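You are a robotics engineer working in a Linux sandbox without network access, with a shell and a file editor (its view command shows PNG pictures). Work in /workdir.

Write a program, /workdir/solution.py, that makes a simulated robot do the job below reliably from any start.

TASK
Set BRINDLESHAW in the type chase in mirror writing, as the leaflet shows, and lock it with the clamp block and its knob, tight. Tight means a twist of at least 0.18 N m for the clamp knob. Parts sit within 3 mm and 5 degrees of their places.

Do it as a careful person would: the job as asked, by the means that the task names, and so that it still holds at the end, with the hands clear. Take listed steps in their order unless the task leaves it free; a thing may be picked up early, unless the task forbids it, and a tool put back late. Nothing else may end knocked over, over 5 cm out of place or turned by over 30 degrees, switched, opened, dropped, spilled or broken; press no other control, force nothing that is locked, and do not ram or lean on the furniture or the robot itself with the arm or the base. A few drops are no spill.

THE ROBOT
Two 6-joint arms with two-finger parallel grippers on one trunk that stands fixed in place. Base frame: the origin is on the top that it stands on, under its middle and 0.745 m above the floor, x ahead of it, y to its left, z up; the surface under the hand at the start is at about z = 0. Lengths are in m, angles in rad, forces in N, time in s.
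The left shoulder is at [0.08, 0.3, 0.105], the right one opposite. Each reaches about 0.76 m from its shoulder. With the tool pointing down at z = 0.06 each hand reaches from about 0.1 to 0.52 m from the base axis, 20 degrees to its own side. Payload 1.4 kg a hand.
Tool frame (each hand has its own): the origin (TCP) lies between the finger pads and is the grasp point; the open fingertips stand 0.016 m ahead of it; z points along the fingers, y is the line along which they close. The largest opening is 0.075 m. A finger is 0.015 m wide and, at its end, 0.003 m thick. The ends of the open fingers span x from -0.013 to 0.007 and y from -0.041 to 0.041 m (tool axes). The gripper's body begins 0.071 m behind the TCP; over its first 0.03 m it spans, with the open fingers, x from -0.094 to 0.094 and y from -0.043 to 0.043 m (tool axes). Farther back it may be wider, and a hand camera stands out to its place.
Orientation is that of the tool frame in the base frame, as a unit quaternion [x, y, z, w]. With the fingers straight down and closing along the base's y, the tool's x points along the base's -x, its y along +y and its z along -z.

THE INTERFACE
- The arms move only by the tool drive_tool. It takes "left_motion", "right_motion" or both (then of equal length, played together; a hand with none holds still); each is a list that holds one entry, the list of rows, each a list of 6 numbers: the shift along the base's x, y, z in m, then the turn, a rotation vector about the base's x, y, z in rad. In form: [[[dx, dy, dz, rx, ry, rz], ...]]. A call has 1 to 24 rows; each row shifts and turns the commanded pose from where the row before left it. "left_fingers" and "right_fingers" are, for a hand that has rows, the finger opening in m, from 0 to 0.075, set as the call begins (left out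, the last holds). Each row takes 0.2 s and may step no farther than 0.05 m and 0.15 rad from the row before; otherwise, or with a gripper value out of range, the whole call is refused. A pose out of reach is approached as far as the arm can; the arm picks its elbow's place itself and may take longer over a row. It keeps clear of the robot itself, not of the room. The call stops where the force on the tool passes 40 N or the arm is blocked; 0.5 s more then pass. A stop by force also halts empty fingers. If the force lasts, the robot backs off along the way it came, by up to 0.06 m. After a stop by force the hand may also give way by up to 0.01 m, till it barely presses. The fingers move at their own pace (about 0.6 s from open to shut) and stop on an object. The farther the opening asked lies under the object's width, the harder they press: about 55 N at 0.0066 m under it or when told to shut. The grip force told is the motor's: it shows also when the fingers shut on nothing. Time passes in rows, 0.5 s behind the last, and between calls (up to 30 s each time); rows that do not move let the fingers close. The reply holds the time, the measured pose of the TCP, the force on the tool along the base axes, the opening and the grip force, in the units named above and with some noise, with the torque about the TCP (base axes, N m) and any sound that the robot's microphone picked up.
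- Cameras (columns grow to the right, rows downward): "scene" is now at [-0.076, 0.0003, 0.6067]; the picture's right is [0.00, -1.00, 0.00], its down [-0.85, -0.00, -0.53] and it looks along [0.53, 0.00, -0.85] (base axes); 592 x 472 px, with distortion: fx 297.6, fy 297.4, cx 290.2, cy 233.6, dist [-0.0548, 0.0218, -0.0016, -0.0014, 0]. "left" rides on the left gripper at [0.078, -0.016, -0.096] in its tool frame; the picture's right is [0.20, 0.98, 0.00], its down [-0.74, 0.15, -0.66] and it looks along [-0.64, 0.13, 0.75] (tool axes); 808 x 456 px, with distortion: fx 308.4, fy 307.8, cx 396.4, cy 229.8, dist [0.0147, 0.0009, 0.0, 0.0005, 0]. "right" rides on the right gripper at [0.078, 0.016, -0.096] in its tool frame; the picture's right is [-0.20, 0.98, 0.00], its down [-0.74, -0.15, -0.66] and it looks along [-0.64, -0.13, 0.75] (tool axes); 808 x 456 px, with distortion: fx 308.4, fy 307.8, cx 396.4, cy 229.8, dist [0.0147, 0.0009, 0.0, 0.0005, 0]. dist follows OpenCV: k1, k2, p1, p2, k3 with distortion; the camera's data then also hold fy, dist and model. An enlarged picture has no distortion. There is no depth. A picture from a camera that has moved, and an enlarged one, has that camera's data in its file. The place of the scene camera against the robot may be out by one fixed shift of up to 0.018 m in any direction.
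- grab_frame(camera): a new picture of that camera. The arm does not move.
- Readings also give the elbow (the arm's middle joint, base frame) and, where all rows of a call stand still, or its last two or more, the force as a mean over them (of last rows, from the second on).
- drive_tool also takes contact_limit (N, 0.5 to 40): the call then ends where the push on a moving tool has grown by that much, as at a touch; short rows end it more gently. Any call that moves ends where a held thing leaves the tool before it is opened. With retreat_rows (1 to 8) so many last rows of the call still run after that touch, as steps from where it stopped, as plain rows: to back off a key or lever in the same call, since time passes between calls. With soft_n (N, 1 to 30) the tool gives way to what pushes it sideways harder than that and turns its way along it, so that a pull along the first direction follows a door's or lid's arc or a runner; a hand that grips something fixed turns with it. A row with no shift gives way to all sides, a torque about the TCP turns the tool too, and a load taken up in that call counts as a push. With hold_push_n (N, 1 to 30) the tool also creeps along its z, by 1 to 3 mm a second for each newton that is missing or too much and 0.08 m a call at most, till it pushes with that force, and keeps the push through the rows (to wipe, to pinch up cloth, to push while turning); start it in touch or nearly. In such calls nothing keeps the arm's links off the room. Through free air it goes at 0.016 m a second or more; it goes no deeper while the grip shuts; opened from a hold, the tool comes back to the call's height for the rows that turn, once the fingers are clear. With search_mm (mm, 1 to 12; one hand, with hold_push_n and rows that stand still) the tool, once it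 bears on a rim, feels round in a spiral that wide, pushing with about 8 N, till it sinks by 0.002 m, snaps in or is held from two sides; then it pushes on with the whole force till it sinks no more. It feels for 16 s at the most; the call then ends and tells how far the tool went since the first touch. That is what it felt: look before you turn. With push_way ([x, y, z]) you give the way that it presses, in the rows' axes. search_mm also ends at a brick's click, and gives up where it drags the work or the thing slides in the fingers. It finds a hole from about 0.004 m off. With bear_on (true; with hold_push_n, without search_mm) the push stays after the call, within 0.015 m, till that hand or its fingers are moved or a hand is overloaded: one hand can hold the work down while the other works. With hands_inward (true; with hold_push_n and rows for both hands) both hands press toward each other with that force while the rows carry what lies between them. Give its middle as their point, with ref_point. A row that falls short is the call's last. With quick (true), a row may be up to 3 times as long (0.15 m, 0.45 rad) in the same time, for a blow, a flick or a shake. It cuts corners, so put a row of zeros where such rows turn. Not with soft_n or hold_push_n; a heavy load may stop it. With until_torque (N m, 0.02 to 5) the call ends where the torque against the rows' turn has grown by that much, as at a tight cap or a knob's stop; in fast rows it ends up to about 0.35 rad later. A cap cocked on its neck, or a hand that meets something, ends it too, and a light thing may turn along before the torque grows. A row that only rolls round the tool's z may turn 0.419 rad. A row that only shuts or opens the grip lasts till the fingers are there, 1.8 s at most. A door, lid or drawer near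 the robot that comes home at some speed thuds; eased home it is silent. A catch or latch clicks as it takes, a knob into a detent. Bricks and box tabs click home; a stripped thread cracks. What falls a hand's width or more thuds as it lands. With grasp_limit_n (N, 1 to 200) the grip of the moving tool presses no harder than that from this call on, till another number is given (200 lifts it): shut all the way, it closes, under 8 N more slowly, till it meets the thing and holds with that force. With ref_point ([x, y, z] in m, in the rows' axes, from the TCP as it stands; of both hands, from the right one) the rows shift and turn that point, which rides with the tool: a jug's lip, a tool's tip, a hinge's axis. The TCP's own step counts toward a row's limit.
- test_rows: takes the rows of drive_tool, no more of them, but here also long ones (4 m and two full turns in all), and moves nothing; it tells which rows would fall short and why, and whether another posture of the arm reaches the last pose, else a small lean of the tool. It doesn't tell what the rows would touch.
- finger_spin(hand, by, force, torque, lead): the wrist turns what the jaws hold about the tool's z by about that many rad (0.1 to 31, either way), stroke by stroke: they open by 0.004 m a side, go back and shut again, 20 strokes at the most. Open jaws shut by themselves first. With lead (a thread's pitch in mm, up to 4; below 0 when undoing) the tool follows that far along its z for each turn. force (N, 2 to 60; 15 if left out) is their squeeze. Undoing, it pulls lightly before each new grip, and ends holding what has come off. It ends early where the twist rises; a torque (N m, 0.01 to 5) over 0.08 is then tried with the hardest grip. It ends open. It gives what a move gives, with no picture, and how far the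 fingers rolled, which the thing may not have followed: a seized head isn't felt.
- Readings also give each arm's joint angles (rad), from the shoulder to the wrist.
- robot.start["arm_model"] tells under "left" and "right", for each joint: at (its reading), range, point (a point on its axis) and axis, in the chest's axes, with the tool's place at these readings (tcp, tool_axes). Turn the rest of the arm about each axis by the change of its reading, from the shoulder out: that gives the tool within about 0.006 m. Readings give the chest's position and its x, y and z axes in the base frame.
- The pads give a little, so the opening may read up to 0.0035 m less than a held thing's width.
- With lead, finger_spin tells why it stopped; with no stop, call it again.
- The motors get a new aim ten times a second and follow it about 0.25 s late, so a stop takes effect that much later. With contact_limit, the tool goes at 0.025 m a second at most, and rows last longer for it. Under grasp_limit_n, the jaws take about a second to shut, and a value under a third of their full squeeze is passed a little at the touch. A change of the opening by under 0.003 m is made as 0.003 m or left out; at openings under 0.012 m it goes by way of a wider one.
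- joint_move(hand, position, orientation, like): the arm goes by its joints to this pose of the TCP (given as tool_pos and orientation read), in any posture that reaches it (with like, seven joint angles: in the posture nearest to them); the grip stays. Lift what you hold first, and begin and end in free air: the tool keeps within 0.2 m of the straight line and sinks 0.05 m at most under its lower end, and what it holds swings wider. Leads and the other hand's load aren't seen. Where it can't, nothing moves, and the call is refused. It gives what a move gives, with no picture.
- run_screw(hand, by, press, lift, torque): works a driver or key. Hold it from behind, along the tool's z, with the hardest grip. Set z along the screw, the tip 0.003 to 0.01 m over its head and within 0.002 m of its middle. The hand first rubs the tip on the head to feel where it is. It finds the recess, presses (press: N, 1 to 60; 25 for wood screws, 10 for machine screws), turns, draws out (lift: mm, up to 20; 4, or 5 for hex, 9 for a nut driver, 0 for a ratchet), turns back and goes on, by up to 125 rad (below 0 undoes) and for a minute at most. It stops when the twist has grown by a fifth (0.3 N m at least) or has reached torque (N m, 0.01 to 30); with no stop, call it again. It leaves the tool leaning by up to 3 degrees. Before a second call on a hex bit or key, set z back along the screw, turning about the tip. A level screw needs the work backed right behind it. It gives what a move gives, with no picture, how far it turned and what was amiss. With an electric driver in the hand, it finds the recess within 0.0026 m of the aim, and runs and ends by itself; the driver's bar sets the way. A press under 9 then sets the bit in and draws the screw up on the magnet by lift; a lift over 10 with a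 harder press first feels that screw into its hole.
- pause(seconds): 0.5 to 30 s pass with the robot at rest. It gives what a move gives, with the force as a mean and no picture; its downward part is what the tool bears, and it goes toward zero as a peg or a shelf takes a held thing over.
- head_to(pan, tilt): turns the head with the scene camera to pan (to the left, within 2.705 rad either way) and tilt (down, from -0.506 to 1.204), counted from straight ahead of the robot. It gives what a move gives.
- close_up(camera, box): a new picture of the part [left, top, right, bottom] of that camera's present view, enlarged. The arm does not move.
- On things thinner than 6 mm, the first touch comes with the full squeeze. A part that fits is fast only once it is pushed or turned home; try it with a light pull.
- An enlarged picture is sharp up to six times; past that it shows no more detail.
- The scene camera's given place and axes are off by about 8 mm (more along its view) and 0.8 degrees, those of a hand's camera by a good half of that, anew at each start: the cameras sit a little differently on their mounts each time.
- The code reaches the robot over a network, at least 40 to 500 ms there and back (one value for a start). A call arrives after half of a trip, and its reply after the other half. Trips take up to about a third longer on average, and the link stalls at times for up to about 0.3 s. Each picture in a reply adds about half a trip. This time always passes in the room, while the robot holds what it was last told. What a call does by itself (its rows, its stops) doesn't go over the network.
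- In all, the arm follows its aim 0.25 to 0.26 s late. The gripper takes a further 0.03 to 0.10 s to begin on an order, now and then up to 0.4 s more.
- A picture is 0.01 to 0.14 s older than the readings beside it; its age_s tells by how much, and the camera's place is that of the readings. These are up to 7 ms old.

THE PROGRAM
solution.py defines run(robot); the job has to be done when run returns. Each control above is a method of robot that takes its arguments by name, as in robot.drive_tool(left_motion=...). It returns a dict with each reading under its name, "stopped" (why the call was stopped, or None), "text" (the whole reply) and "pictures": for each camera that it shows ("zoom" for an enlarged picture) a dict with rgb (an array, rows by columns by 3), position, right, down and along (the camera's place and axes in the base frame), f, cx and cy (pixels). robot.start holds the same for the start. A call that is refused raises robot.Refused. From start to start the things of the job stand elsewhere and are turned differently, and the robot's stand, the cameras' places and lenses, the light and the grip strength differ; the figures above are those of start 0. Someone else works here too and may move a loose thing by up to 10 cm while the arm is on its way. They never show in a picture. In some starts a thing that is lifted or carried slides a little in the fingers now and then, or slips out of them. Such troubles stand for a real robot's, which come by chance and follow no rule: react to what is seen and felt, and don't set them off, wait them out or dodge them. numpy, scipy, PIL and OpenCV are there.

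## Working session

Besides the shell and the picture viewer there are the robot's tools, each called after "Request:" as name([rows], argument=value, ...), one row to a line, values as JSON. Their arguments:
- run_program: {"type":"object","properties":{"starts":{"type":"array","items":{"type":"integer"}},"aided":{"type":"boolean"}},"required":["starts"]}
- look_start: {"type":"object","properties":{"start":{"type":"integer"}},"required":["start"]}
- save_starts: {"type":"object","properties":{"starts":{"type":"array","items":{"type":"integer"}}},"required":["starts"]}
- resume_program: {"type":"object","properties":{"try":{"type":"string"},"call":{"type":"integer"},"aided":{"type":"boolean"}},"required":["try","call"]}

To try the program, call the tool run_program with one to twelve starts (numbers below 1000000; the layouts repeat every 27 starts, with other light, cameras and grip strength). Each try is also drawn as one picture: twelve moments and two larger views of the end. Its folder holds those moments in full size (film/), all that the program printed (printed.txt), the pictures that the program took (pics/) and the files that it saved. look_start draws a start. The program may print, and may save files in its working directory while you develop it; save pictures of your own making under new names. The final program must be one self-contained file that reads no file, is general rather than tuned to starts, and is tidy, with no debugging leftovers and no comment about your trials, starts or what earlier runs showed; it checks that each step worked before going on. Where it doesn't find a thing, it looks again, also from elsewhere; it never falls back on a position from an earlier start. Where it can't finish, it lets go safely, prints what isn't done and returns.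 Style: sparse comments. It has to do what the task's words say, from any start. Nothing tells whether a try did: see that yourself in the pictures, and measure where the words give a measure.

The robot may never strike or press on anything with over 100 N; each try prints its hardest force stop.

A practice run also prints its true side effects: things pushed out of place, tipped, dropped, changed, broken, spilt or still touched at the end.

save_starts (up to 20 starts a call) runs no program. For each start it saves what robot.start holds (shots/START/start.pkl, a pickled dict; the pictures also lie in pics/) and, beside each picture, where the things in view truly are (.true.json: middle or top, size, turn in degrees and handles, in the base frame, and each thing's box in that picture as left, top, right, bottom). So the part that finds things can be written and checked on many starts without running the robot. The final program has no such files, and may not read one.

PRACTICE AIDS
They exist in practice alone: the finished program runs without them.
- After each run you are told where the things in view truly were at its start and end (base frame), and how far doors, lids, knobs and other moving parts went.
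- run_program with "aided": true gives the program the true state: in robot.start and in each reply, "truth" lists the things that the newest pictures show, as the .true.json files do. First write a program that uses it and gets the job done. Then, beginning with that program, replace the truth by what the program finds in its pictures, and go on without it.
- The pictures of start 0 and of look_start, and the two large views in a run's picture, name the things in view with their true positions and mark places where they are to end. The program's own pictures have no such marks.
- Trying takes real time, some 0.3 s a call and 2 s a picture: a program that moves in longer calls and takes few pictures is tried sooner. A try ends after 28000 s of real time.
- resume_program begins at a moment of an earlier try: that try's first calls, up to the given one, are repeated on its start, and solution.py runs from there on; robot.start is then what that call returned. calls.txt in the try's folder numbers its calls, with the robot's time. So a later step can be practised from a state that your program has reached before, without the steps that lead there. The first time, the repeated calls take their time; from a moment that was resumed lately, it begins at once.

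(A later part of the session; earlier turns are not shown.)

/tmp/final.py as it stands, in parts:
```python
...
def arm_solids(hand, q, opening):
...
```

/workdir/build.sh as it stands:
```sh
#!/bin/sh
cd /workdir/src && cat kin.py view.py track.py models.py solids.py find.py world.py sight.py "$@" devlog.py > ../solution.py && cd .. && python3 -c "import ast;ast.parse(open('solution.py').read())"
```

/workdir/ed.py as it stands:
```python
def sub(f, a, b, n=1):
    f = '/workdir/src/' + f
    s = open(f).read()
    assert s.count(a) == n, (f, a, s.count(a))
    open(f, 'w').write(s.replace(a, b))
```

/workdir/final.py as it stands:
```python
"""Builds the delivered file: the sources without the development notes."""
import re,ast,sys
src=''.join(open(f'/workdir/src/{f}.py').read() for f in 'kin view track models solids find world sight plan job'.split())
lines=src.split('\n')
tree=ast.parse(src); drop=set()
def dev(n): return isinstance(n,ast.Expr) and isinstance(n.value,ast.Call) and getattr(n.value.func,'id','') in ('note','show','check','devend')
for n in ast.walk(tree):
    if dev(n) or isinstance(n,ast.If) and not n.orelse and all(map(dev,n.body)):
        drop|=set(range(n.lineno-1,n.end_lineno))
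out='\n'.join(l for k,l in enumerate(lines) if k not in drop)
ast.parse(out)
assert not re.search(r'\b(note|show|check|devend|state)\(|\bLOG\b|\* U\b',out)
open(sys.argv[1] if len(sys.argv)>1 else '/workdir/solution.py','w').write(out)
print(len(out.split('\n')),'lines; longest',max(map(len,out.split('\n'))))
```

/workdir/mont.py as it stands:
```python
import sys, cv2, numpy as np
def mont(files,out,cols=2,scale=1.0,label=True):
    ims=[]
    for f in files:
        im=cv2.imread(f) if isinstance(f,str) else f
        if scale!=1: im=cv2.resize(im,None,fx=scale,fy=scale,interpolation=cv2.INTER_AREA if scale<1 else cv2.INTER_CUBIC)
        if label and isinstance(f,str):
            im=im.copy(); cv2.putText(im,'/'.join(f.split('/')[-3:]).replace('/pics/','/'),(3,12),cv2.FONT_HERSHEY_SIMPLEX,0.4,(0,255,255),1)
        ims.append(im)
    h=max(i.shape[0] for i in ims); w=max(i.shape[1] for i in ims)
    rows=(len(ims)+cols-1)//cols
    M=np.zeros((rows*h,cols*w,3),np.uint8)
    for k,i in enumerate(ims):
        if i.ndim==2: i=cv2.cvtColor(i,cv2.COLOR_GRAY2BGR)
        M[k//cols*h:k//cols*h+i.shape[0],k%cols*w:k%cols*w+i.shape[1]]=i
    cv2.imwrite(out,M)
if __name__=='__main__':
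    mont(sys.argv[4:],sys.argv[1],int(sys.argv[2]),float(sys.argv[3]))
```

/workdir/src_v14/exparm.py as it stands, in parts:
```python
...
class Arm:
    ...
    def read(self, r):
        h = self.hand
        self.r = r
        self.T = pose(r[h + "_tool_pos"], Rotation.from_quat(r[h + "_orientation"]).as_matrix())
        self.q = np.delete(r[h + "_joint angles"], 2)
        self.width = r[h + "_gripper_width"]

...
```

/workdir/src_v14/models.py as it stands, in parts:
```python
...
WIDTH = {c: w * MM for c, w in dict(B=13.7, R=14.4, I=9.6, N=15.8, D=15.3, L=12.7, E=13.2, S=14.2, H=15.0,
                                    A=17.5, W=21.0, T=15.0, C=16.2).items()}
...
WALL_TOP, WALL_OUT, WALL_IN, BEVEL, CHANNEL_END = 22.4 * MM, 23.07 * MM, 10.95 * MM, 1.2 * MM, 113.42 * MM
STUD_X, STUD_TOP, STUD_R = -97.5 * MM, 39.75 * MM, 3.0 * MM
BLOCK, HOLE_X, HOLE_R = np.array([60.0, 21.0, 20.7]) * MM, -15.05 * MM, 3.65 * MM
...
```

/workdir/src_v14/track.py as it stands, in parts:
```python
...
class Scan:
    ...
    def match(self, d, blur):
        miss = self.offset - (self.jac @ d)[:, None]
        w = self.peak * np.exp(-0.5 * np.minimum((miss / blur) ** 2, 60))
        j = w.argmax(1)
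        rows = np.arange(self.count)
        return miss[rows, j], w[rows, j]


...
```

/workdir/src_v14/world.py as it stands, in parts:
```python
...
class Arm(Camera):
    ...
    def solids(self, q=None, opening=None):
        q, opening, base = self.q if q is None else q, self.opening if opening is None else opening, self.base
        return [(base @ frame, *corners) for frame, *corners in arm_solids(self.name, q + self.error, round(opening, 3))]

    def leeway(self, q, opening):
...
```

```bash
cd /workdir && python3 final.py && python3 lint.py solution.py; wc -l solution.py; awk 'length>120' solution.py; grep -nE "note\(|show\(|check\(|LOG|truth|devend|\.force|open\(|state\(" solution.py | head; grep -n "#" solution.py | cut -c1-150
```

```text
2345 lines; longest 121
unused top ['run']
unused methods []
unused attrs set()
undefined c top
undefined w top
undefined pitch top
undefined turn top
undefined y top
undefined a top
undefined b top
unused in card_edges {'eye'}
2344 solution.py
        return [(base @ frame, *corners) for frame, *corners in arm_solids(self.name, q + self.error, round(opening, 3))]
148:# Edge samples are rows of (point, tangent, colour change to the tangent's left; zeros for any change).
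241:# Support is the share of the edges that were found; ends is that share of those which cross the model's x.
290:# Part frames: origin under the middle, x along the line of type (away from the stud), z up.
327:# A fallen part is named with the number of its lie: on one of four sides, upside down, or still upright.
328:# A quarter turn about -y takes it from a side to upright, and from upside down to side 1.
441:    # Keep the samples whose outer side is not covered by the raised letter.
458:    # From the side, the nearest walls of the raised letter show as a light strip.
558:# A finger in the tool frame, y counted outward from its pad.
590:# Solids are boxes (frame, low corner, high corner).
959:    # In about this posture the tool's place is read truly, whatever the offsets are.
1154:# Height, middle, half length and half width of the stud, the channel, the walls and the base.
1157:# Places that are lighter on a part than on the same part turned by half a turn.
1293:            # A fit may slide sideways along the strokes of a letter; the letter, in the channel, cannot.
1349:        # A letter that looks the same after half a turn is taken to face as the others in the trays do.
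1367:            # A good fit from close by overrules what was read from afar.
1386:            # The lie that is believed so far is given up only for a clearly better one.
1495:# Turn about the part's z, lean about the closing line, and how little that way of holding is liked.
1500:# The hand leans this far to take a fallen part, and as far the other way to put it down; its weight does the rest.
1559:        # A fallen letter is taken by its top, above the rim of a tray.
1645:        # Near its own body, the robot may refuse the small moves with which the tool is settled.
1794:# Heading from the shoulder, roll of the hand and distance from the shoulder.
2002:        # The pads may square up a part that they meet askew.
2050:            # The place counts as taken unless all goes well there.
2112:        # A held letter is judged a little off, by an amount that goes with the arm and the way round of the grip.
2246:            # A knob that has come down on the block either stops the hand or slips between the fingers.
```

```bash
cd /workdir && python3 - <<'E'
from ed import sub
sub('world.py','''        q, opening, base = self.q if q is None else q, self.opening if opening is None else opening, self.base
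        return [(base @ frame, *corners) for frame, *corners in arm_solids(self.name, q + self.error, round(opening, 3))]
''','''        q, base = self.q if q is None else q, self.base
        own = arm_solids(self.name, q + self.error, round(self.opening if opening is None else opening, 3))
        return [(base @ frame, low, high) for frame, low, high in own]
''')
E
python3 final.py && cp solution.py final_v15.py && mkdir -p src_v15 && cp src/*.py src_v15/ && sed -n 1,24p solution.py && tail -22 solution.py
```

```text
2346 lines; longest 120
"""Sets BRINDLESHAW in the type chase and locks it with the clamp block and its knob.

Things are found by colour and then fitted by their edges. One belief holds their poses together with the errors of the
arms and the head, and every move is corrected by what the hand's camera sees.
"""
import math
from collections import Counter, namedtuple
from contextlib import suppress
from copy import copy
from functools import lru_cache
from itertools import islice, permutations, takewhile

import cv2
import numpy as np
from numpy.lib.stride_tricks import sliding_window_view
from scipy.ndimage import gaussian_filter1d, maximum_filter1d
from scipy.spatial.transform import Rotation

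MM = 0.001
SIDE = {"left": 1.0, "right": -1.0}
SHOULDER_R, SHOULDER_Z = 0.02, 0.105
UPPER, FORE, FORE_BEND, WRIST = 0.264, 0.25224, 0.2402, 0.0739
TCP_X, TCP_Z = 0.0441, 0.1663
Q_LOW = np.array([-2.583, -1.535, 0.26, -1.535, 0.035, -2.059])
                arm.drive(arm.straight(lift(-(arm.tool @ arm.in_hand)[2, 3]) @ arm.tool), contact_limit=10)
                arm.holds = None
            self.recover()
        for arm in self.arms:
            with suppress(Trouble):
                self.park(arm)


def run(robot):
    job = Job(robot)
    try:
        job.survey()
    except SETBACKS:
        job.recover()
    for k, name in enumerate(PARTS):
        trouble = job.bring(name)
        if trouble:
            print(f"Not done: {', '.join(PARTS[k:])} ({trouble}).")
            break
    else:
        print(f"{WORD} is set and the knob is tight.")
    job.withdraw()
```

Request:
run_program(starts=[290,291,292,293,295,1000,2003,3007,4012,5020,6031,7045])

```text
start 290: the program ran to its end; ended at 1218 s after 689 calls; force stops 0; side effects: none; picture: runs/051_start290/film.png
truly, at the start (base frame, m): type chase middle [0.286, -0.1, 0.02], turned -2.0 degrees; letter b type middle [0.256, -0.369, 0.016], turned -85.0 degrees; letter r type middle [0.282, 0.149, 0.016], turned -105.0 degrees; letter i type middle [0.249, 0.235, 0.016], turned -105.0 degrees; letter n type middle [0.252, -0.319, 0.016], turned -85.0 degrees; letter d type middle [0.306, -0.314, 0.016], turned -85.0 degrees; letter l type middle [0.31, -0.364, 0.016], turned -85.0 degrees; letter e type middle [0.321, 0.294, 0.016], turned -105.0 degrees; letter s type middle [0.302, -0.264, 0.016], turned -85.0 degrees; letter h type middle [0.295, 0.197, 0.016], turned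 -105.0 degrees; letter a type middle [0.262, 0.283, 0.016], turned -105.0 degrees; letter w type middle [0.237, 0.187, 0.016], turned -105.0 degrees; clamp block middle [0.2, 0.0, 0.011], turned -100.0 degrees; clamp knob middle [0.084, 0.131, 0.009], turned 57.0 degrees; letter t type middle [0.308, 0.245, 0.016], turned -105.0 degrees; right type tray middle [0.281, -0.341, 0.006], turned -85.0 degrees
truly, at the end (base frame, m): type chase middle [0.285, -0.1, 0.02], turned -2.0 degrees; letter b type middle [0.391, -0.104, 0.024], turned -2.0 degrees; letter r type middle [0.377, -0.103, 0.024], turned -2.0 degrees; letter i type middle [0.365, -0.103, 0.024], turned -2.0 degrees; letter n type middle [0.352, -0.103, 0.024], turned -2.0 degrees; letter d type middle [0.336, -0.102, 0.024], turned -2.0 degrees; letter l type middle [0.322, -0.101, 0.024], turned -2.0 degrees; letter e type middle [0.309, -0.101, 0.024], turned -2.0 degrees; letter s type middle [0.295, -0.1, 0.024], turned -2.0 degrees; letter h type middle [0.28, -0.1, 0.024], turned -2.0 degrees; letter a type middle [0.264, -0.1, 0.024], turned -2.0 degrees; letter w type middle [0.244, -0.099, 0.024], turned -1.0 degrees; clamp block middle [0.203, -0.097, 0.022], turned -2.0 degrees; clamp knob middle [0.189, -0.097, 0.042], turned 116.0 degrees; letter c type middle [0.314, -0.414, 0.016], turned -85.0 degrees; right type tray middle [0.281, -0.341, 0.006], turned -85.0 degrees
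BRINDLESHAW is set and the knob is tight.

start 291: the program ran to its end; ended at 1550 s after 819 calls; force stops 0; side effects: none; picture: runs/051_start291/film.png
truly, at the start (base frame, m): type chase middle [0.171, -0.145, 0.02], turned -14.0 degrees; letter b type middle [0.29, -0.398, 0.016], turned -79.0 degrees; letter r type middle [0.225, 0.138, 0.016], turned -92.0 degrees; letter i type middle [0.174, 0.214, 0.016], turned -92.0 degrees; letter n type middle [0.281, -0.348, 0.016], turned -79.0 degrees; letter d type middle [0.334, -0.339, 0.016], turned -79.0 degrees; letter l type middle [0.343, -0.388, 0.016], turned -79.0 degrees; letter e type middle [0.23, 0.288, 0.016], turned -92.0 degrees; letter s type middle [0.325, -0.289, 0.016], turned -79.0 degrees; letter h type middle [0.227, 0.188, 0.016], turned -92.0 degrees; letter a type middle [0.175, 0.264, 0.016], turned -92.0 degrees; letter w type middle [0.172, 0.164, 0.016], turned -92.0 degrees; clamp block middle [0.409, 0.186, 0.011], turned -177.0 degrees; clamp knob middle [0.441, 0.12, 0.009], turned 161.0 degrees; right type tray middle [0.312, -0.368, 0.006], turned -79.0 degrees; letter c type middle [0.352, -0.437, 0.016], turned -79.0 degrees
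truly, at the end (base frame, m): type chase middle [0.171, -0.145, 0.02], turned -14.0 degrees; letter b type middle [0.274, -0.17, 0.024], turned -14.0 degrees; letter r type middle [0.26, -0.167, 0.024], turned -14.0 degrees; letter i type middle [0.248, -0.164, 0.024], turned -14.0 degrees; letter n type middle [0.236, -0.161, 0.024], turned -14.0 degrees; letter d type middle [0.221, -0.157, 0.024], turned -14.0 degrees; letter l type middle [0.207, -0.154, 0.024], turned -14.0 degrees; letter e type middle [0.195, -0.151, 0.024], turned -14.0 degrees; letter s type middle [0.181, -0.147, 0.024], turned -14.0 degrees; letter h type middle [0.167, -0.144, 0.024], turned -14.0 degrees; letter a type middle [0.151, -0.14, 0.024], turned -14.0 degrees; letter w type middle [0.132, -0.136, 0.024], turned -14.0 degrees; clamp block middle [0.092, -0.125, 0.022], turned -14.0 degrees; clamp knob middle [0.077, -0.122, 0.042], turned 96.0 degrees; right type tray middle [0.312, -0.368, 0.006], turned -79.0 degrees; letter c type middle [0.352, -0.437, 0.016], turned -79.0 degrees
BRINDLESHAW is set and the knob is tight.

start 292: the program ran to its end; ended at 1172 s after 655 calls; force stops 0; side effects: none; picture: runs/051_start292/film.png
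truly, at the start (base frame, m): type chase middle [0.199, -0.008, 0.02], turned -175.0 degrees; letter b type middle [0.264, -0.258, 0.016], turned -98.0 degrees; letter r type middle [0.298, 0.134, 0.016], turned -95.0 degrees; letter i type middle [0.25, 0.213, 0.016], turned -95.0 degrees; letter n type middle [0.271, -0.209, 0.016], turned -98.0 degrees; letter d type middle [0.325, -0.217, 0.016], turned -98.0 degrees; letter l type middle [0.318, -0.266, 0.016], turned -98.0 degrees; letter e type middle [0.311, 0.283, 0.016], turned -95.0 degrees; letter s type middle [0.332, -0.167, 0.016], turned -98.0 degrees; letter h type middle [0.302, 0.183, 0.016], turned -95.0 degrees; letter a type middle [0.255, 0.263, 0.016], turned -95.0 degrees; letter w type middle [0.246, 0.163, 0.016], turned -95.0 degrees; clamp block middle [0.079, 0.14, 0.011], turned -128.0 degrees; clamp knob middle [0.124, -0.123, 0.009], turned -72.0 degrees; letter c type middle [0.31, -0.316, 0.016], turned -98.0 degrees; letter t type middle [0.306, 0.233, 0.016], turned -95.0 degrees
truly, at the end (base frame, m): type chase middle [0.199, -0.008, 0.02], turned -175.0 degrees; letter b type middle [0.093, -0.017, 0.024], turned -175.0 degrees; letter r type middle [0.107, -0.016, 0.024], turned -175.0 degrees; letter i type middle [0.119, -0.015, 0.024], turned -175.0 degrees; letter n type middle [0.132, -0.013, 0.024], turned -175.0 degrees; letter d type middle [0.147, -0.012, 0.024], turned -175.0 degrees; letter l type middle [0.161, -0.011, 0.024], turned -175.0 degrees; letter e type middle [0.174, -0.01, 0.024], turned -175.0 degrees; letter s type middle [0.188, -0.009, 0.024], turned -175.0 degrees; letter h type middle [0.203, -0.008, 0.024], turned -175.0 degrees; letter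 a type middle [0.219, -0.006, 0.024], turned -175.0 degrees; letter w type middle [0.238, -0.004, 0.024], turned -175.0 degrees; clamp block middle [0.28, -0.001, 0.022], turned -175.0 degrees; clamp knob middle [0.295, 0.001, 0.042], turned -25.0 degrees; letter c type middle [0.31, -0.316, 0.016], turned -98.0 degrees; right type tray middle [0.294, -0.237, 0.006], turned -98.0 degrees
BRINDLESHAW is set and the knob is tight.

start 293: the program ran to its end; ended at 1408 s after 845 calls; force stops 0; side effects: none; picture: runs/051_start293/film.png
truly, at the start (base frame, m): type chase middle [0.156, 0.017, 0.02], turned -98.0 degrees; letter r type middle [0.359, 0.261, 0.016], turned -67.0 degrees; letter i type middle [0.28, 0.309, 0.016], turned -67.0 degrees; letter n type middle [0.168, -0.307, 0.016], turned -90.0 degrees; letter d type middle [0.222, -0.307, 0.016], turned -90.0 degrees; letter l type middle [0.222, -0.357, 0.016], turned -90.0 degrees; letter e type middle [0.301, 0.399, 0.016], turned -67.0 degrees; letter s type middle [0.222, -0.257, 0.016], turned -90.0 degrees; letter h type middle [0.34, 0.307, 0.016], turned -67.0 degrees; letter a type middle [0.261, 0.355, 0.016], turned -67.0 degrees; letter w type middle [0.3, 0.263, 0.016], turned -67.0 degrees; clamp block middle [0.4, 0.041, 0.011], turned -68.0 degrees; clamp knob middle [0.29, -0.024, 0.009], turned -10.0 degrees; letter t type middle [0.32, 0.353, 0.016], turned -67.0 degrees; left type tray middle [0.305, 0.319, 0.006], turned -67.0 degrees; right type tray middle [0.195, -0.332, 0.006], turned -90.0 degrees
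truly, at the end (base frame, m): type chase middle [0.156, 0.017, 0.02], turned -98.0 degrees; letter b type middle [0.142, -0.087, 0.024], turned -98.0 degrees; letter r type middle [0.144, -0.073, 0.024], turned -98.0 degrees; letter i type middle [0.145, -0.061, 0.024], turned -98.0 degrees; letter n type middle [0.147, -0.049, 0.024], turned -98.0 degrees; letter d type middle [0.149, -0.033, 0.024], turned -98.0 degrees; letter l type middle [0.151, -0.019, 0.024], turned -98.0 degrees; letter e type middle [0.153, -0.006, 0.024], turned -98.0 degrees; letter s type middle [0.155, 0.008, 0.024], turned -98.0 degrees; letter h type middle [0.157, 0.022, 0.024], turned -97.0 degrees; letter a type middle [0.159, 0.039, 0.024], turned -96.0 degrees; letter w type middle [0.162, 0.058, 0.024], turned -96.0 degrees; clamp block middle [0.168, 0.099, 0.022], turned -98.0 degrees; clamp knob middle [0.17, 0.113, 0.042], turned 70.0 degrees; letter c type middle [0.223, -0.407, 0.016], turned -90.0 degrees; right type tray middle [0.195, -0.332, 0.006], turned -90.0 degrees
BRINDLESHAW is set and the knob is tight.

start 295: the program ran to its end; ended at 1626 s after 844 calls; force stops 0; side effects: none; picture: runs/051_start295/film.png
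truly, at the start (base frame, m): type chase middle [0.12, 0.045, 0.02], turned 80.0 degrees; letter b type middle [0.204, -0.448, 0.016], turned -71.0 degrees; letter r type middle [0.29, -0.001, 0.016], turned -90.0 degrees; letter i type middle [0.236, 0.074, 0.016], turned -90.0 degrees; letter n type middle [0.188, -0.401, 0.016], turned -71.0 degrees; letter d type middle [0.238, -0.383, 0.016], turned -71.0 degrees; letter l type middle [0.255, -0.43, 0.016], turned -71.0 degrees; letter e type middle [0.29, 0.149, 0.016], turned -90.0 degrees; letter s type middle [0.222, -0.336, 0.016], turned -71.0 degrees; letter h type middle [0.29, 0.049, 0.016], turned -90.0 degrees; letter a type middle [0.236, 0.124, 0.016], turned -90.0 degrees; letter w type middle [0.236, 0.024, 0.016], turned -90.0 degrees; clamp block middle [0.358, -0.339, 0.011], turned 101.0 degrees; clamp knob middle [0.397, -0.069, 0.009], turned 75.0 degrees; letter c type middle [0.272, -0.477, 0.016], turned -71.0 degrees; right type tray middle [0.221, -0.416, 0.006], turned -71.0 degrees
truly, at the end (base frame, m): type chase middle [0.12, 0.045, 0.02], turned 80.0 degrees; letter b type middle [0.138, 0.148, 0.024], turned 80.0 degrees; letter r type middle [0.135, 0.135, 0.024], turned 80.0 degrees; letter i type middle [0.134, 0.123, 0.024], turned 80.0 degrees; letter n type middle [0.132, 0.11, 0.024], turned 80.0 degrees; letter d type middle [0.129, 0.095, 0.024], turned 80.0 degrees; letter l type middle [0.126, 0.081, 0.024], turned 80.0 degrees; letter e type middle [0.124, 0.068, 0.024], turned 80.0 degrees; letter s type middle [0.121, 0.055, 0.024], turned 80.0 degrees; letter h type middle [0.119, 0.04, 0.024], turned 80.0 degrees; letter a type middle [0.116, 0.024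, 0.024], turned 80.0 degrees; letter w type middle [0.113, 0.005, 0.024], turned 80.0 degrees; clamp block middle [0.106, -0.037, 0.022], turned 80.0 degrees; clamp knob middle [0.103, -0.051, 0.042], turned 28.0 degrees; right type tray middle [0.221, -0.416, 0.006], turned -71.0 degrees; letter c type middle [0.272, -0.477, 0.016], turned -71.0 degrees
BRINDLESHAW is set and the knob is tight.

start 1000: the program ran to its end; ended at 1216 s after 714 calls; force stops 0; side effects: none; picture: runs/051_start1000/film.png
truly, at the start (base frame, m): type chase middle [0.231, -0.091, 0.02], turned 1.0 degrees; letter b type middle [0.206, -0.336, 0.016], turned -99.0 degrees; letter r type middle [0.361, 0.171, 0.016], turned -70.0 degrees; letter i type middle [0.285, 0.223, 0.016], turned -70.0 degrees; letter n type middle [0.214, -0.287, 0.016], turned -99.0 degrees; letter d type middle [0.267, -0.295, 0.016], turned -99.0 degrees; letter l type middle [0.26, -0.344, 0.016], turned -99.0 degrees; letter e type middle [0.31, 0.312, 0.016], turned -70.0 degrees; letter s type middle [0.275, -0.246, 0.016], turned -99.0 degrees; letter h type middle [0.344, 0.218, 0.016], turned -70.0 degrees; letter a type middle [0.268, 0.27, 0.016], turned -70.0 degrees; letter w type middle [0.302, 0.176, 0.016], turned -70.0 degrees; clamp block middle [0.132, 0.071, 0.011], turned 114.0 degrees; clamp knob middle [0.317, 0.02, 0.009], turned -156.0 degrees; letter t type middle [0.327, 0.265, 0.016], turned -70.0 degrees; left type tray middle [0.31, 0.232, 0.006], turned -70.0 degrees
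truly, at the end (base frame, m): type chase middle [0.231, -0.091, 0.02], turned 1.0 degrees; letter b type middle [0.337, -0.089, 0.024], turned 2.0 degrees; letter r type middle [0.322, -0.089, 0.024], turned 2.0 degrees; letter i type middle [0.31, -0.089, 0.024], turned 2.0 degrees; letter n type middle [0.297, -0.09, 0.024], turned 0.0 degrees; letter d type middle [0.282, -0.09, 0.024], turned 1.0 degrees; letter l type middle [0.268, -0.091, 0.024], turned 1.0 degrees; letter e type middle [0.255, -0.091, 0.024], turned 1.0 degrees; letter s type middle [0.241, -0.092, 0.024], turned 1.0 degrees; letter h type middle [0.226, -0.092, 0.024], turned 1.0 degrees; letter a type middle [0.21, -0.092, 0.024], turned 1.0 degrees; letter w type middle [0.191, -0.093, 0.024], turned 1.0 degrees; clamp block middle [0.149, -0.094, 0.022], turned 1.0 degrees; clamp knob middle [0.134, -0.094, 0.042], turned -53.0 degrees; letter c type middle [0.252, -0.394, 0.016], turned -99.0 degrees; right type tray middle [0.237, -0.316, 0.006], turned -99.0 degrees
BRINDLESHAW is set and the knob is tight.

start 2003: the program ran to its end; ended at 934 s after 632 calls; force stops 0; side effects: none; picture: runs/051_start2003/film.png
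truly, at the start (base frame, m): type chase middle [0.169, 0.123, 0.02], turned -134.0 degrees; letter b type middle [0.25, -0.183, 0.016], turned -67.0 degrees; letter r type middle [0.376, 0.343, 0.016], turned -92.0 degrees; letter i type middle [0.325, 0.42, 0.016], turned -92.0 degrees; letter n type middle [0.231, -0.137, 0.016], turned -67.0 degrees; letter d type middle [0.281, -0.116, 0.016], turned -67.0 degrees; letter l type middle [0.3, -0.162, 0.016], turned -67.0 degrees; letter e type middle [0.381, 0.493, 0.016], turned -92.0 degrees; letter s type middle [0.261, -0.07, 0.016], turned -67.0 degrees; letter h type middle [0.378, 0.393, 0.016], turned -92.0 degrees; letter a type middle [0.327, 0.47, 0.016], turned -92.0 degrees; letter w type middle [0.323, 0.37, 0.016], turned -92.0 degrees; clamp block middle [0.343, 0.056, 0.011], turned -63.0 degrees; clamp knob middle [0.173, 0.292, 0.009], turned -5.0 degrees; letter c type middle [0.32, -0.208, 0.016], turned -67.0 degrees; left type tray middle [0.352, 0.419, 0.006], turned -92.0 degrees
truly, at the end (base frame, m): type chase middle [0.169, 0.124, 0.02], turned -134.0 degrees; letter b type middle [0.096, 0.047, 0.024], turned -134.0 degrees; letter r type middle [0.106, 0.057, 0.024], turned -134.0 degrees; letter i type middle [0.114, 0.066, 0.024], turned -134.0 degrees; letter n type middle [0.123, 0.075, 0.024], turned -134.0 degrees; letter d type middle [0.133, 0.087, 0.024], turned -134.0 degrees; letter l type middle [0.143, 0.097, 0.024], turned -134.0 degrees; letter e type middle [0.152, 0.106, 0.024], turned -134.0 degrees; letter s type middle [0.162, 0.116, 0.024], turned -134.0 degrees; letter h type middle [0.172, 0.127, 0.024], turned -134.0 degrees; letter a type middle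 [0.183, 0.138, 0.024], turned -134.0 degrees; letter w type middle [0.197, 0.152, 0.024], turned -134.0 degrees; clamp block middle [0.226, 0.181, 0.022], turned -134.0 degrees; clamp knob middle [0.237, 0.193, 0.042], turned -108.0 degrees; left type tray middle [0.352, 0.419, 0.006], turned -92.0 degrees; letter t type middle [0.38, 0.443, 0.016], turned -92.0 degrees
BRINDLESHAW is set and the knob is tight.

start 3007: the simulator could not run this start; take another

start 4012: the program ran to its end; ended at 1281 s after 704 calls; force stops 0; side effects: none; picture: runs/051_start4012/film.png
truly, at the start (base frame, m): type chase middle [0.226, -0.178, 0.02], turned -96.0 degrees; letter b type middle [0.117, -0.544, 0.016], turned -75.0 degrees; letter r type middle [0.251, 0.057, 0.016], turned -112.0 degrees; letter i type middle [0.23, 0.147, 0.016], turned -112.0 degrees; letter n type middle [0.103, -0.496, 0.016], turned -75.0 degrees; letter d type middle [0.156, -0.481, 0.016], turned -75.0 degrees; letter l type middle [0.169, -0.53, 0.016], turned -75.0 degrees; letter e type middle [0.308, 0.196, 0.016], turned -112.0 degrees; letter s type middle [0.143, -0.433, 0.016], turned -75.0 degrees; letter h type middle [0.27, 0.103, 0.016], turned -112.0 degrees; letter a type middle [0.248, 0.193, 0.016], turned -112.0 degrees; letter w type middle [0.211, 0.101, 0.016], turned -112.0 degrees; clamp block middle [0.408, -0.015, 0.011], turned 142.0 degrees; clamp knob middle [0.449, -0.453, 0.009], turned -21.0 degrees; leaflet middle [0.56, -0.2, 0.133], turned -89.0 degrees; letter t type middle [0.289, 0.15, 0.016], turned -112.0 degrees
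truly, at the end (base frame, m): type chase middle [0.225, -0.178, 0.02], turned -96.0 degrees; letter b type middle [0.214, -0.283, 0.024], turned -96.0 degrees; letter r type middle [0.216, -0.269, 0.024], turned -96.0 degrees; letter i type middle [0.217, -0.257, 0.024], turned -96.0 degrees; letter n type middle [0.218, -0.244, 0.024], turned -96.0 degrees; letter d type middle [0.22, -0.229, 0.024], turned -96.0 degrees; letter l type middle [0.222, -0.215, 0.024], turned -96.0 degrees; letter e type middle [0.223, -0.202, 0.024], turned -96.0 degrees; letter s type middle [0.224, -0.188, 0.024], turned -96.0 degrees; letter h type middle [0.226, -0.174, 0.024], turned -96.0 degrees; letter a type middle [0.228, -0.157, 0.024], turned -96.0 degrees; letter w type middle [0.229, -0.137, 0.024], turned -96.0 degrees; clamp block middle [0.234, -0.096, 0.022], turned -96.0 degrees; clamp knob middle [0.236, -0.082, 0.042], turned 107.0 degrees; right type tray middle [0.136, -0.513, 0.006], turned -75.0 degrees; letter c type middle [0.182, -0.578, 0.016], turned -75.0 degrees
BRINDLESHAW is set and the knob is tight.

start 5020: the program ran to its end; ended at 1508 s after 822 calls; force stops 0; side effects: none; picture: runs/051_start5020/film.png
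truly, at the start (base frame, m): type chase middle [0.12, 0.045, 0.02], turned 80.0 degrees; letter b type middle [0.204, -0.448, 0.016], turned -71.0 degrees; letter r type middle [0.29, -0.001, 0.016], turned -90.0 degrees; letter i type middle [0.236, 0.074, 0.016], turned -90.0 degrees; letter n type middle [0.188, -0.401, 0.016], turned -71.0 degrees; letter d type middle [0.238, -0.383, 0.016], turned -71.0 degrees; letter l type middle [0.255, -0.43, 0.016], turned -71.0 degrees; letter e type middle [0.29, 0.149, 0.016], turned -90.0 degrees; letter s type middle [0.222, -0.336, 0.016], turned -71.0 degrees; letter h type middle [0.29, 0.049, 0.016], turned -90.0 degrees; letter a type middle [0.236, 0.124, 0.016], turned -90.0 degrees; letter w type middle [0.236, 0.024, 0.016], turned -90.0 degrees; clamp block middle [0.358, -0.339, 0.011], turned 101.0 degrees; clamp knob middle [0.397, -0.069, 0.009], turned 75.0 degrees; letter c type middle [0.272, -0.477, 0.016], turned -71.0 degrees; right type tray middle [0.221, -0.416, 0.006], turned -71.0 degrees
truly, at the end (base frame, m): type chase middle [0.119, 0.044, 0.02], turned 80.0 degrees; letter b type middle [0.138, 0.148, 0.024], turned 79.0 degrees; letter r type middle [0.135, 0.134, 0.024], turned 79.0 degrees; letter i type middle [0.134, 0.122, 0.024], turned 79.0 degrees; letter n type middle [0.131, 0.11, 0.024], turned 79.0 degrees; letter d type middle [0.128, 0.095, 0.024], turned 79.0 degrees; letter l type middle [0.126, 0.081, 0.024], turned 79.0 degrees; letter e type middle [0.124, 0.068, 0.024], turned 80.0 degrees; letter s type middle [0.121, 0.054, 0.024], turned 80.0 degrees; letter h type middle [0.118, 0.04, 0.024], turned 80.0 degrees; letter a type middle [0.115, 0.024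, 0.024], turned 80.0 degrees; letter w type middle [0.113, 0.005, 0.024], turned 80.0 degrees; clamp block middle [0.105, -0.037, 0.022], turned 80.0 degrees; clamp knob middle [0.102, -0.051, 0.042], turned 108.0 degrees; right type tray middle [0.221, -0.416, 0.006], turned -71.0 degrees; letter c type middle [0.272, -0.477, 0.016], turned -71.0 degrees
BRINDLESHAW is set and the knob is tight.

start 6031: the simulator could not run this start; take another

start 7045: the program ran to its end; ended at 1376 s after 880 calls; force stops 0; side effects: none; picture: runs/051_start7045/film.png
truly, at the start (base frame, m): type chase middle [0.12, 0.045, 0.02], turned 80.0 degrees; letter b type middle [0.204, -0.448, 0.016], turned -71.0 degrees; letter r type middle [0.29, -0.001, 0.016], turned -90.0 degrees; letter i type middle [0.236, 0.074, 0.016], turned -90.0 degrees; letter n type middle [0.188, -0.401, 0.016], turned -71.0 degrees; letter d type middle [0.238, -0.383, 0.016], turned -71.0 degrees; letter l type middle [0.255, -0.43, 0.016], turned -71.0 degrees; letter e type middle [0.29, 0.149, 0.016], turned -90.0 degrees; letter s type middle [0.222, -0.336, 0.016], turned -71.0 degrees; letter h type middle [0.29, 0.049, 0.016], turned -90.0 degrees; letter a type middle [0.236, 0.124, 0.016], turned -90.0 degrees; letter w type middle [0.236, 0.024, 0.016], turned -90.0 degrees; clamp block middle [0.358, -0.339, 0.011], turned 101.0 degrees; clamp knob middle [0.397, -0.069, 0.009], turned 75.0 degrees; letter c type middle [0.272, -0.477, 0.016], turned -71.0 degrees; right type tray middle [0.221, -0.416, 0.006], turned -71.0 degrees
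truly, at the end (base frame, m): type chase middle [0.12, 0.044, 0.02], turned 80.0 degrees; letter b type middle [0.138, 0.148, 0.024], turned 80.0 degrees; letter r type middle [0.135, 0.134, 0.024], turned 80.0 degrees; letter i type middle [0.134, 0.122, 0.024], turned 80.0 degrees; letter n type middle [0.131, 0.11, 0.024], turned 80.0 degrees; letter d type middle [0.129, 0.094, 0.024], turned 80.0 degrees; letter l type middle [0.126, 0.08, 0.024], turned 80.0 degrees; letter e type middle [0.124, 0.068, 0.024], turned 80.0 degrees; letter s type middle [0.121, 0.054, 0.024], turned 80.0 degrees; letter h type middle [0.119, 0.04, 0.024], turned 80.0 degrees; letter a type middle [0.116, 0.024, 0.024], turned 80.0 degrees; letter w type middle [0.113, 0.004, 0.024], turned 80.0 degrees; clamp block middle [0.106, -0.037, 0.022], turned 80.0 degrees; clamp knob middle [0.103, -0.051, 0.042], turned 121.0 degrees; right type tray middle [0.221, -0.416, 0.006], turned -71.0 degrees; letter c type middle [0.272, -0.477, 0.016], turned -71.0 degrees
BRINDLESHAW is set and the knob is tight.
```

```bash
cd /workdir && ls runs/051_start290 | head; tail -22 runs/051_start290/calls.txt | cut -c1-260; ls runs/051_start290/film
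```

```text
calls.txt
film
film.png
pics
printed.txt
solution.py
668 1167.4 s drive_tool
669 1172.8 s drive_tool
670 1175.9 s drive_tool
671 1183.6 s drive_tool
672 1184.8 s drive_tool
673 1190.2 s drive_tool
674 1190.4 s close_up
675 1192.8 s drive_tool
676 1193.9 s drive_tool
677 1195.1 s drive_tool
678 1196.2 s drive_tool
679 1197.4 s drive_tool
680 1198.5 s drive_tool
681 1199.7 s drive_tool
682 1201.4 s drive_tool
683 1203.4 s drive_tool
684 1204.9 s drive_tool
685 1206.7 s drive_tool
686 1208.3 s drive_tool
687 1209.8 s drive_tool
688 1215.4 s drive_tool
689 1217.4 s drive_tool
00_0s.png
01_34s.png
02_82s.png
03_109s.png
04_176s.png
05_284s.png
06_440s.png
07_583s.png
08_720s.png
09_842s.png
10_993s.png
11_1218s.png
```

View /workdir/runs/051_start293/film.png

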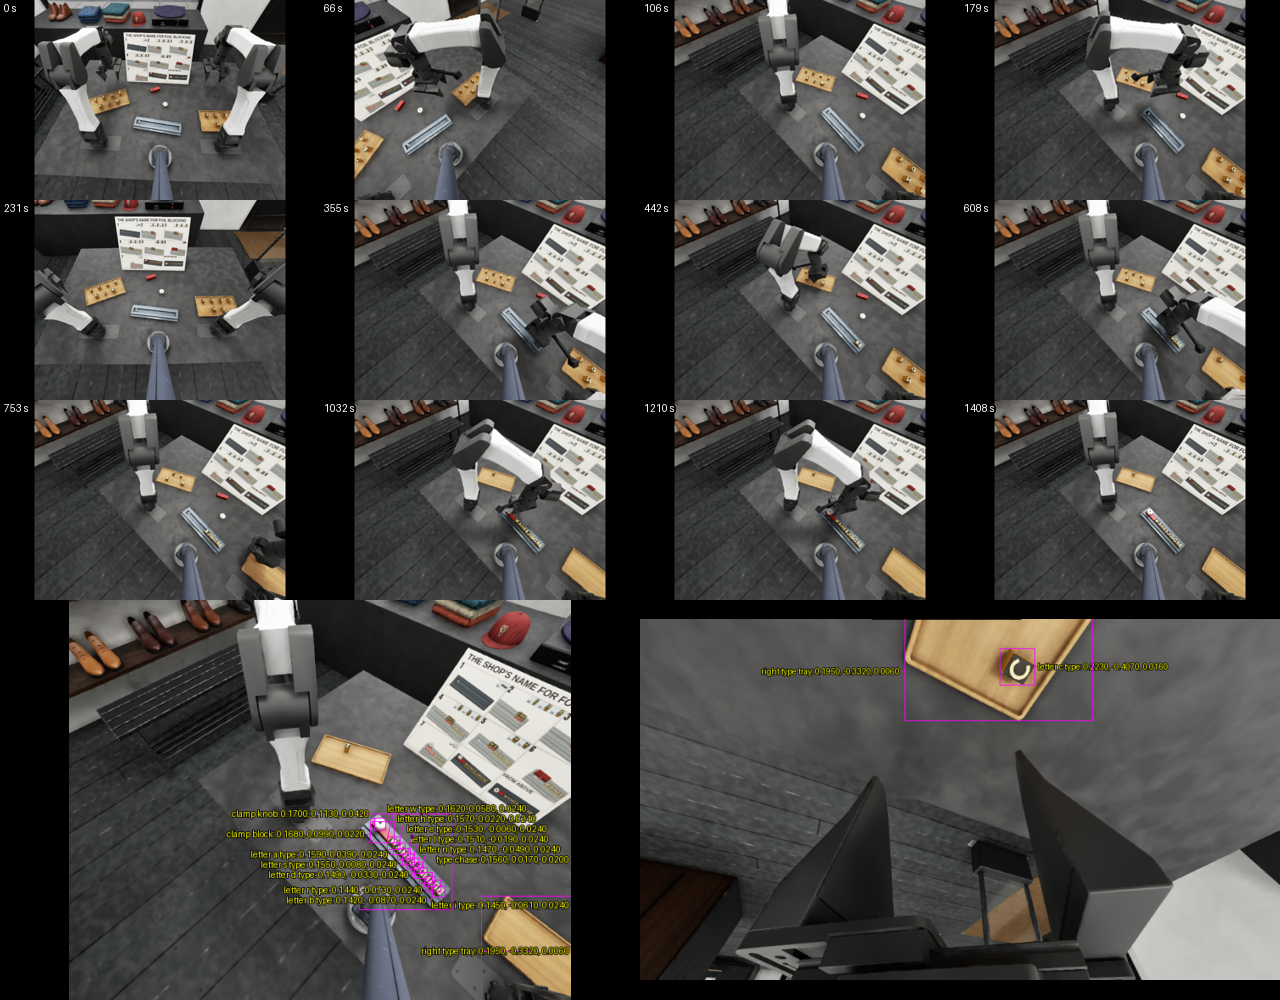

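```bash
cd /workdir && ls runs/051_start290/pics | tail -4; ls runs/051_start290/pics | grep -c true; cat > an128.py <<'E'
import sys,math,numpy as np
W=dict(B=13.7,R=14.4,I=9.6,N=15.8,D=15.3,L=12.7,E=13.2,S=14.2,H=15.0)
exec(open('dev.py').read())
WORD="BRINDLESHAW"
def design(name):
    if name=='block': return STUD_X-HOLE_X
    if name=='knob': return STUD_X
    k=WORD.index(name); return CHANNEL_END-0.0003*(k+1)-sum(WIDTH[c] for c in WORD[:k])-WIDTH[name]/2
for line in sys.stdin:
    v=list(map(float,line.split())); s,cx,cy,a=v[:4]; p=np.array(v[4:]).reshape(-1,2)-(cx,cy); a=math.radians(a)
    x=p@(math.cos(a),math.sin(a)); y=p@(-math.sin(a),math.cos(a))
    e=x-[design(n)*1e3 for n in [*WORD,'block','knob']]
    print(int(s),'along',np.round(e,1),'across max',np.abs(y).max().round(1))
E
python3 an128.py <<'E'
290 285 -100 -2 391 -104 377 -103 365 -103 352 -103 336 -102 322 -101 309 -101 295 -100 280 -100 264 -100 244 -99 203 -97 189 -97
291 171 -145 -14 274 -170 260 -167 248 -164 236 -161 221 -157 207 -154 195 -151 181 -147 167 -144 151 -140 132 -136 92 -125 77 -122
292 199 -8 -175 93 -17 107 -16 119 -15 132 -13 147 -12 161 -11 174 -10 188 -9 203 -8 219 -6 238 -4 280 -1 295 1
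293 156 17 -98 142 -87 144 -73 145 -61 147 -49 149 -33 151 -19 153 -6 155 8 157 22 159 39 162 58 168 99 170 113
295 120 45 80 138 148 135 135 134 123 132 110 129 95 126 81 124 68 121 55 119 40 116 24 113 5 106 -37 103 -51
1000 231 -91 1 337 -89 322 -89 310 -89 297 -90 282 -90 268 -91 255 -91 241 -92 226 -92 210 -92 191 -93 149 -94 134 -94
2003 169 124 -134 96 47 106 57 114 66 123 75 133 87 143 97 152 106 162 116 172 127 183 138 197 152 226 181 237 193
4012 225 -178 -96 214 -283 216 -269 217 -257 218 -244 220 -229 222 -215 223 -202 224 -188 226 -174 228 -157 229 -137 234 -96 236 -82
5020 119 44 80 138 148 135 134 134 122 131 110 128 95 126 81 124 68 121 54 118 40 115 24 113 5 105 -37 102 -51
7045 120 44 80 138 148 135 134 134 122 131 110 129 94 126 80 124 68 121 54 119 40 116 24 113 4 106 -37 103 -51
E
```

```text
715_zoom.json
715_zoom.png
729_zoom.json
729_zoom.png
0
290 along [-0.2  0.1  0.4  0.4  0.3  0.5  0.8  0.8  0.7  1.2  0.8  0.4  1.5] across max 0.7
291 along [-0.3 -0.2 -0.3  0.3  0.6  0.6  1.5  1.   1.6  1.6  1.8  1.   0.7] across max 0.7
292 along [0.1 0.4 0.7 0.6 1.4 1.6 1.9 1.8 1.7 2.1 2.6 1.1 1.1] across max 0.9
293 along [-1.3 -1.1 -0.8 -0.  -0.3 -0.1 -0.  -0.2  0.6  0.   0.3 -0.4  0.5] across max 0.6
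295 along [-1.7 -0.7 -0.4 -0.5  0.   0.   0.1  0.8  0.6  0.9  1.2 -0.7  0. ] across max 0.9
1000 along [-0.3 -0.9 -0.6 -0.6  0.2  0.5  0.8  0.8  0.7  1.2  1.8  0.4  0.5] across max 1.6
2003 along [-0.2  0.   0.3  0.6  0.9  1.   1.5  1.4  1.4  2.4  2.2  1.9  0.6] across max 1.4
4012 along [-0.7 -0.5 -0.2 -0.2  0.5  0.6  0.9  0.8  1.6  1.   0.6 -0.   0.9] across max 0.9
5020 along [-0.6 -0.5 -0.2  0.5  1.   1.2  1.3  1.   1.6  1.8  2.3  0.2  1. ] across max 1.2
7045 along [-0.7 -0.7 -0.4  0.3  0.   0.   1.1  0.8  1.6  1.8  1.2  0.2  1. ] across max 0.9
```

```bash
cd /workdir && python3 - <<'E'
import glob,re
for f in sorted(glob.glob('runs/0[45][09]_*/notes.txt')):
    if not ('049' in f or '050' in f): continue
    L=[l for l in open(f) if ' final ' in l]
    seq=[];cur=[]
    for l in L:
        m=re.match(r'\d+ final (\S+) \[.*?\] (\S+) ',l)
        if float(m[1])==0 and cur: seq.append(cur);cur=[]
        cur.append(float(m[2]))
    seq.append(cur)
    print(f[5:18],len(seq),'first stroke',[round(x,2) for x in seq[0][:3]],'last',[round(x,2) for x in seq[-1][-9:]])
E
```

```text
049_start267/ 1 first stroke [0.03, 0.06, 0.08] last [0.23, 0.2, 0.21, 0.29, 0.28, 0.33, 0.4, 0.43, 0.38]
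049_start274/ 1 first stroke [0.17, 0.22, 0.24] last [0.16, 0.27, 0.3, 0.33, 0.3, 0.32, 0.4, 0.41, 0.44]
049_start275/ 1 first stroke [0.27, 0.25, 0.32] last [0.27, 0.25, 0.32, 0.39, 0.4, 0.41, 0.45]
049_start276/ 1 first stroke [0.2, 0.33, 0.35] last [0.2, 0.33, 0.35, 0.39, 0.41, 0.42]
049_start277/ 2 first stroke [0.04, 0.07, 0.04] last [0.24, 0.27, 0.3, 0.34, 0.32, 0.42, 0.39, 0.46]
049_start283/ 2 first stroke [0.06, 0.05, 0.03] last [0.11, 0.18, 0.21, 0.3, 0.32, 0.34, 0.35, 0.45, 0.47]
049_start286/ 1 first stroke [0.06, 0.15, 0.16] last [0.35, 0.31, 0.33, 0.33, 0.34, 0.37, 0.38, 0.43, 0.42]
049_start288/ 1 first stroke [0.23, 0.21, 0.29] last [0.05, -0.06, 0.08, 0.22, 0.3, 0.36, 0.39, 0.39, 0.46]
049_start294/ 2 first stroke [0.08, 0.07, 0.06] last [0.14, 0.23, 0.25, 0.34, 0.36, 0.42, 0.41, 0.52]
049_start296/ 2 first stroke [0.05, 0.02, 0.02] last [0.25, 0.43, 0.43, 0.43]
050_start278/ 1 first stroke [0.25, 0.33, 0.34] last [0.25, 0.33, 0.34, 0.36, 0.4, 0.42, 0.42]
050_start279/ 2 first stroke [0.08, 0.05, 0.05] last [0.28, 0.28, 0.28, 0.32, 0.31, 0.35, 0.41, 0.44, 0.38]
050_start281/ 2 first stroke [0.04, -0.02, 0.04] last [0.23, 0.26, 0.26, 0.28, 0.33, 0.31, 0.35, 0.42, 0.45]
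050_start282/ 3 first stroke [0.11, 0.05, 0.12] last [0.26, 0.11, -0.02, 0.03, 0.16, 0.27, 0.3, 0.47, 0.5]
050_start284/ 1 first stroke [0.15, 0.23, 0.28] last [0.05, 0.15, 0.25, 0.28, 0.35, 0.35, 0.42, 0.41, 0.46]
050_start285/ 2 first stroke [0.05, 0.08, 0.13] last [0.16, 0.21, 0.21, 0.24, 0.35, 0.36, 0.4, 0.35, 0.47]
050_start287/ 1 first stroke [0.13, 0.14, 0.15] last [0.32, 0.25, 0.29, 0.29, 0.34, 0.34, 0.43, 0.39, 0.44]
050_start289/ 1 first stroke [0.18, 0.24, 0.27] last [0.24, 0.27, 0.27, 0.31, 0.32, 0.35, 0.41, 0.43, 0.46]
050_start297/ 5 first stroke [0.03, 0.05, 0.08] last [0.2, 0.27, 0.33, 0.37, 0.45, 0.43]
050_start298/ 1 first stroke [0.19, 0.3, 0.34] last [0.19, 0.3, 0.34, 0.33, 0.43, 0.48]
050_start299/ 1 first stroke [0.08, 0.09, -0.01] last [0.25, 0.27, 0.27, 0.33, 0.3, 0.31, 0.36, 0.42, 0.44]
050_start300/ 1 first stroke [0.24, 0.21, 0.31] last [0.24, 0.21, 0.31, 0.39, 0.37, 0.42, 0.3, 0.46, 0.45]
```

```bash
cd /workdir && ./build.sh plan.py job.py && cp solution.py sol_dev052.py && echo ok
```

```text
ok
```

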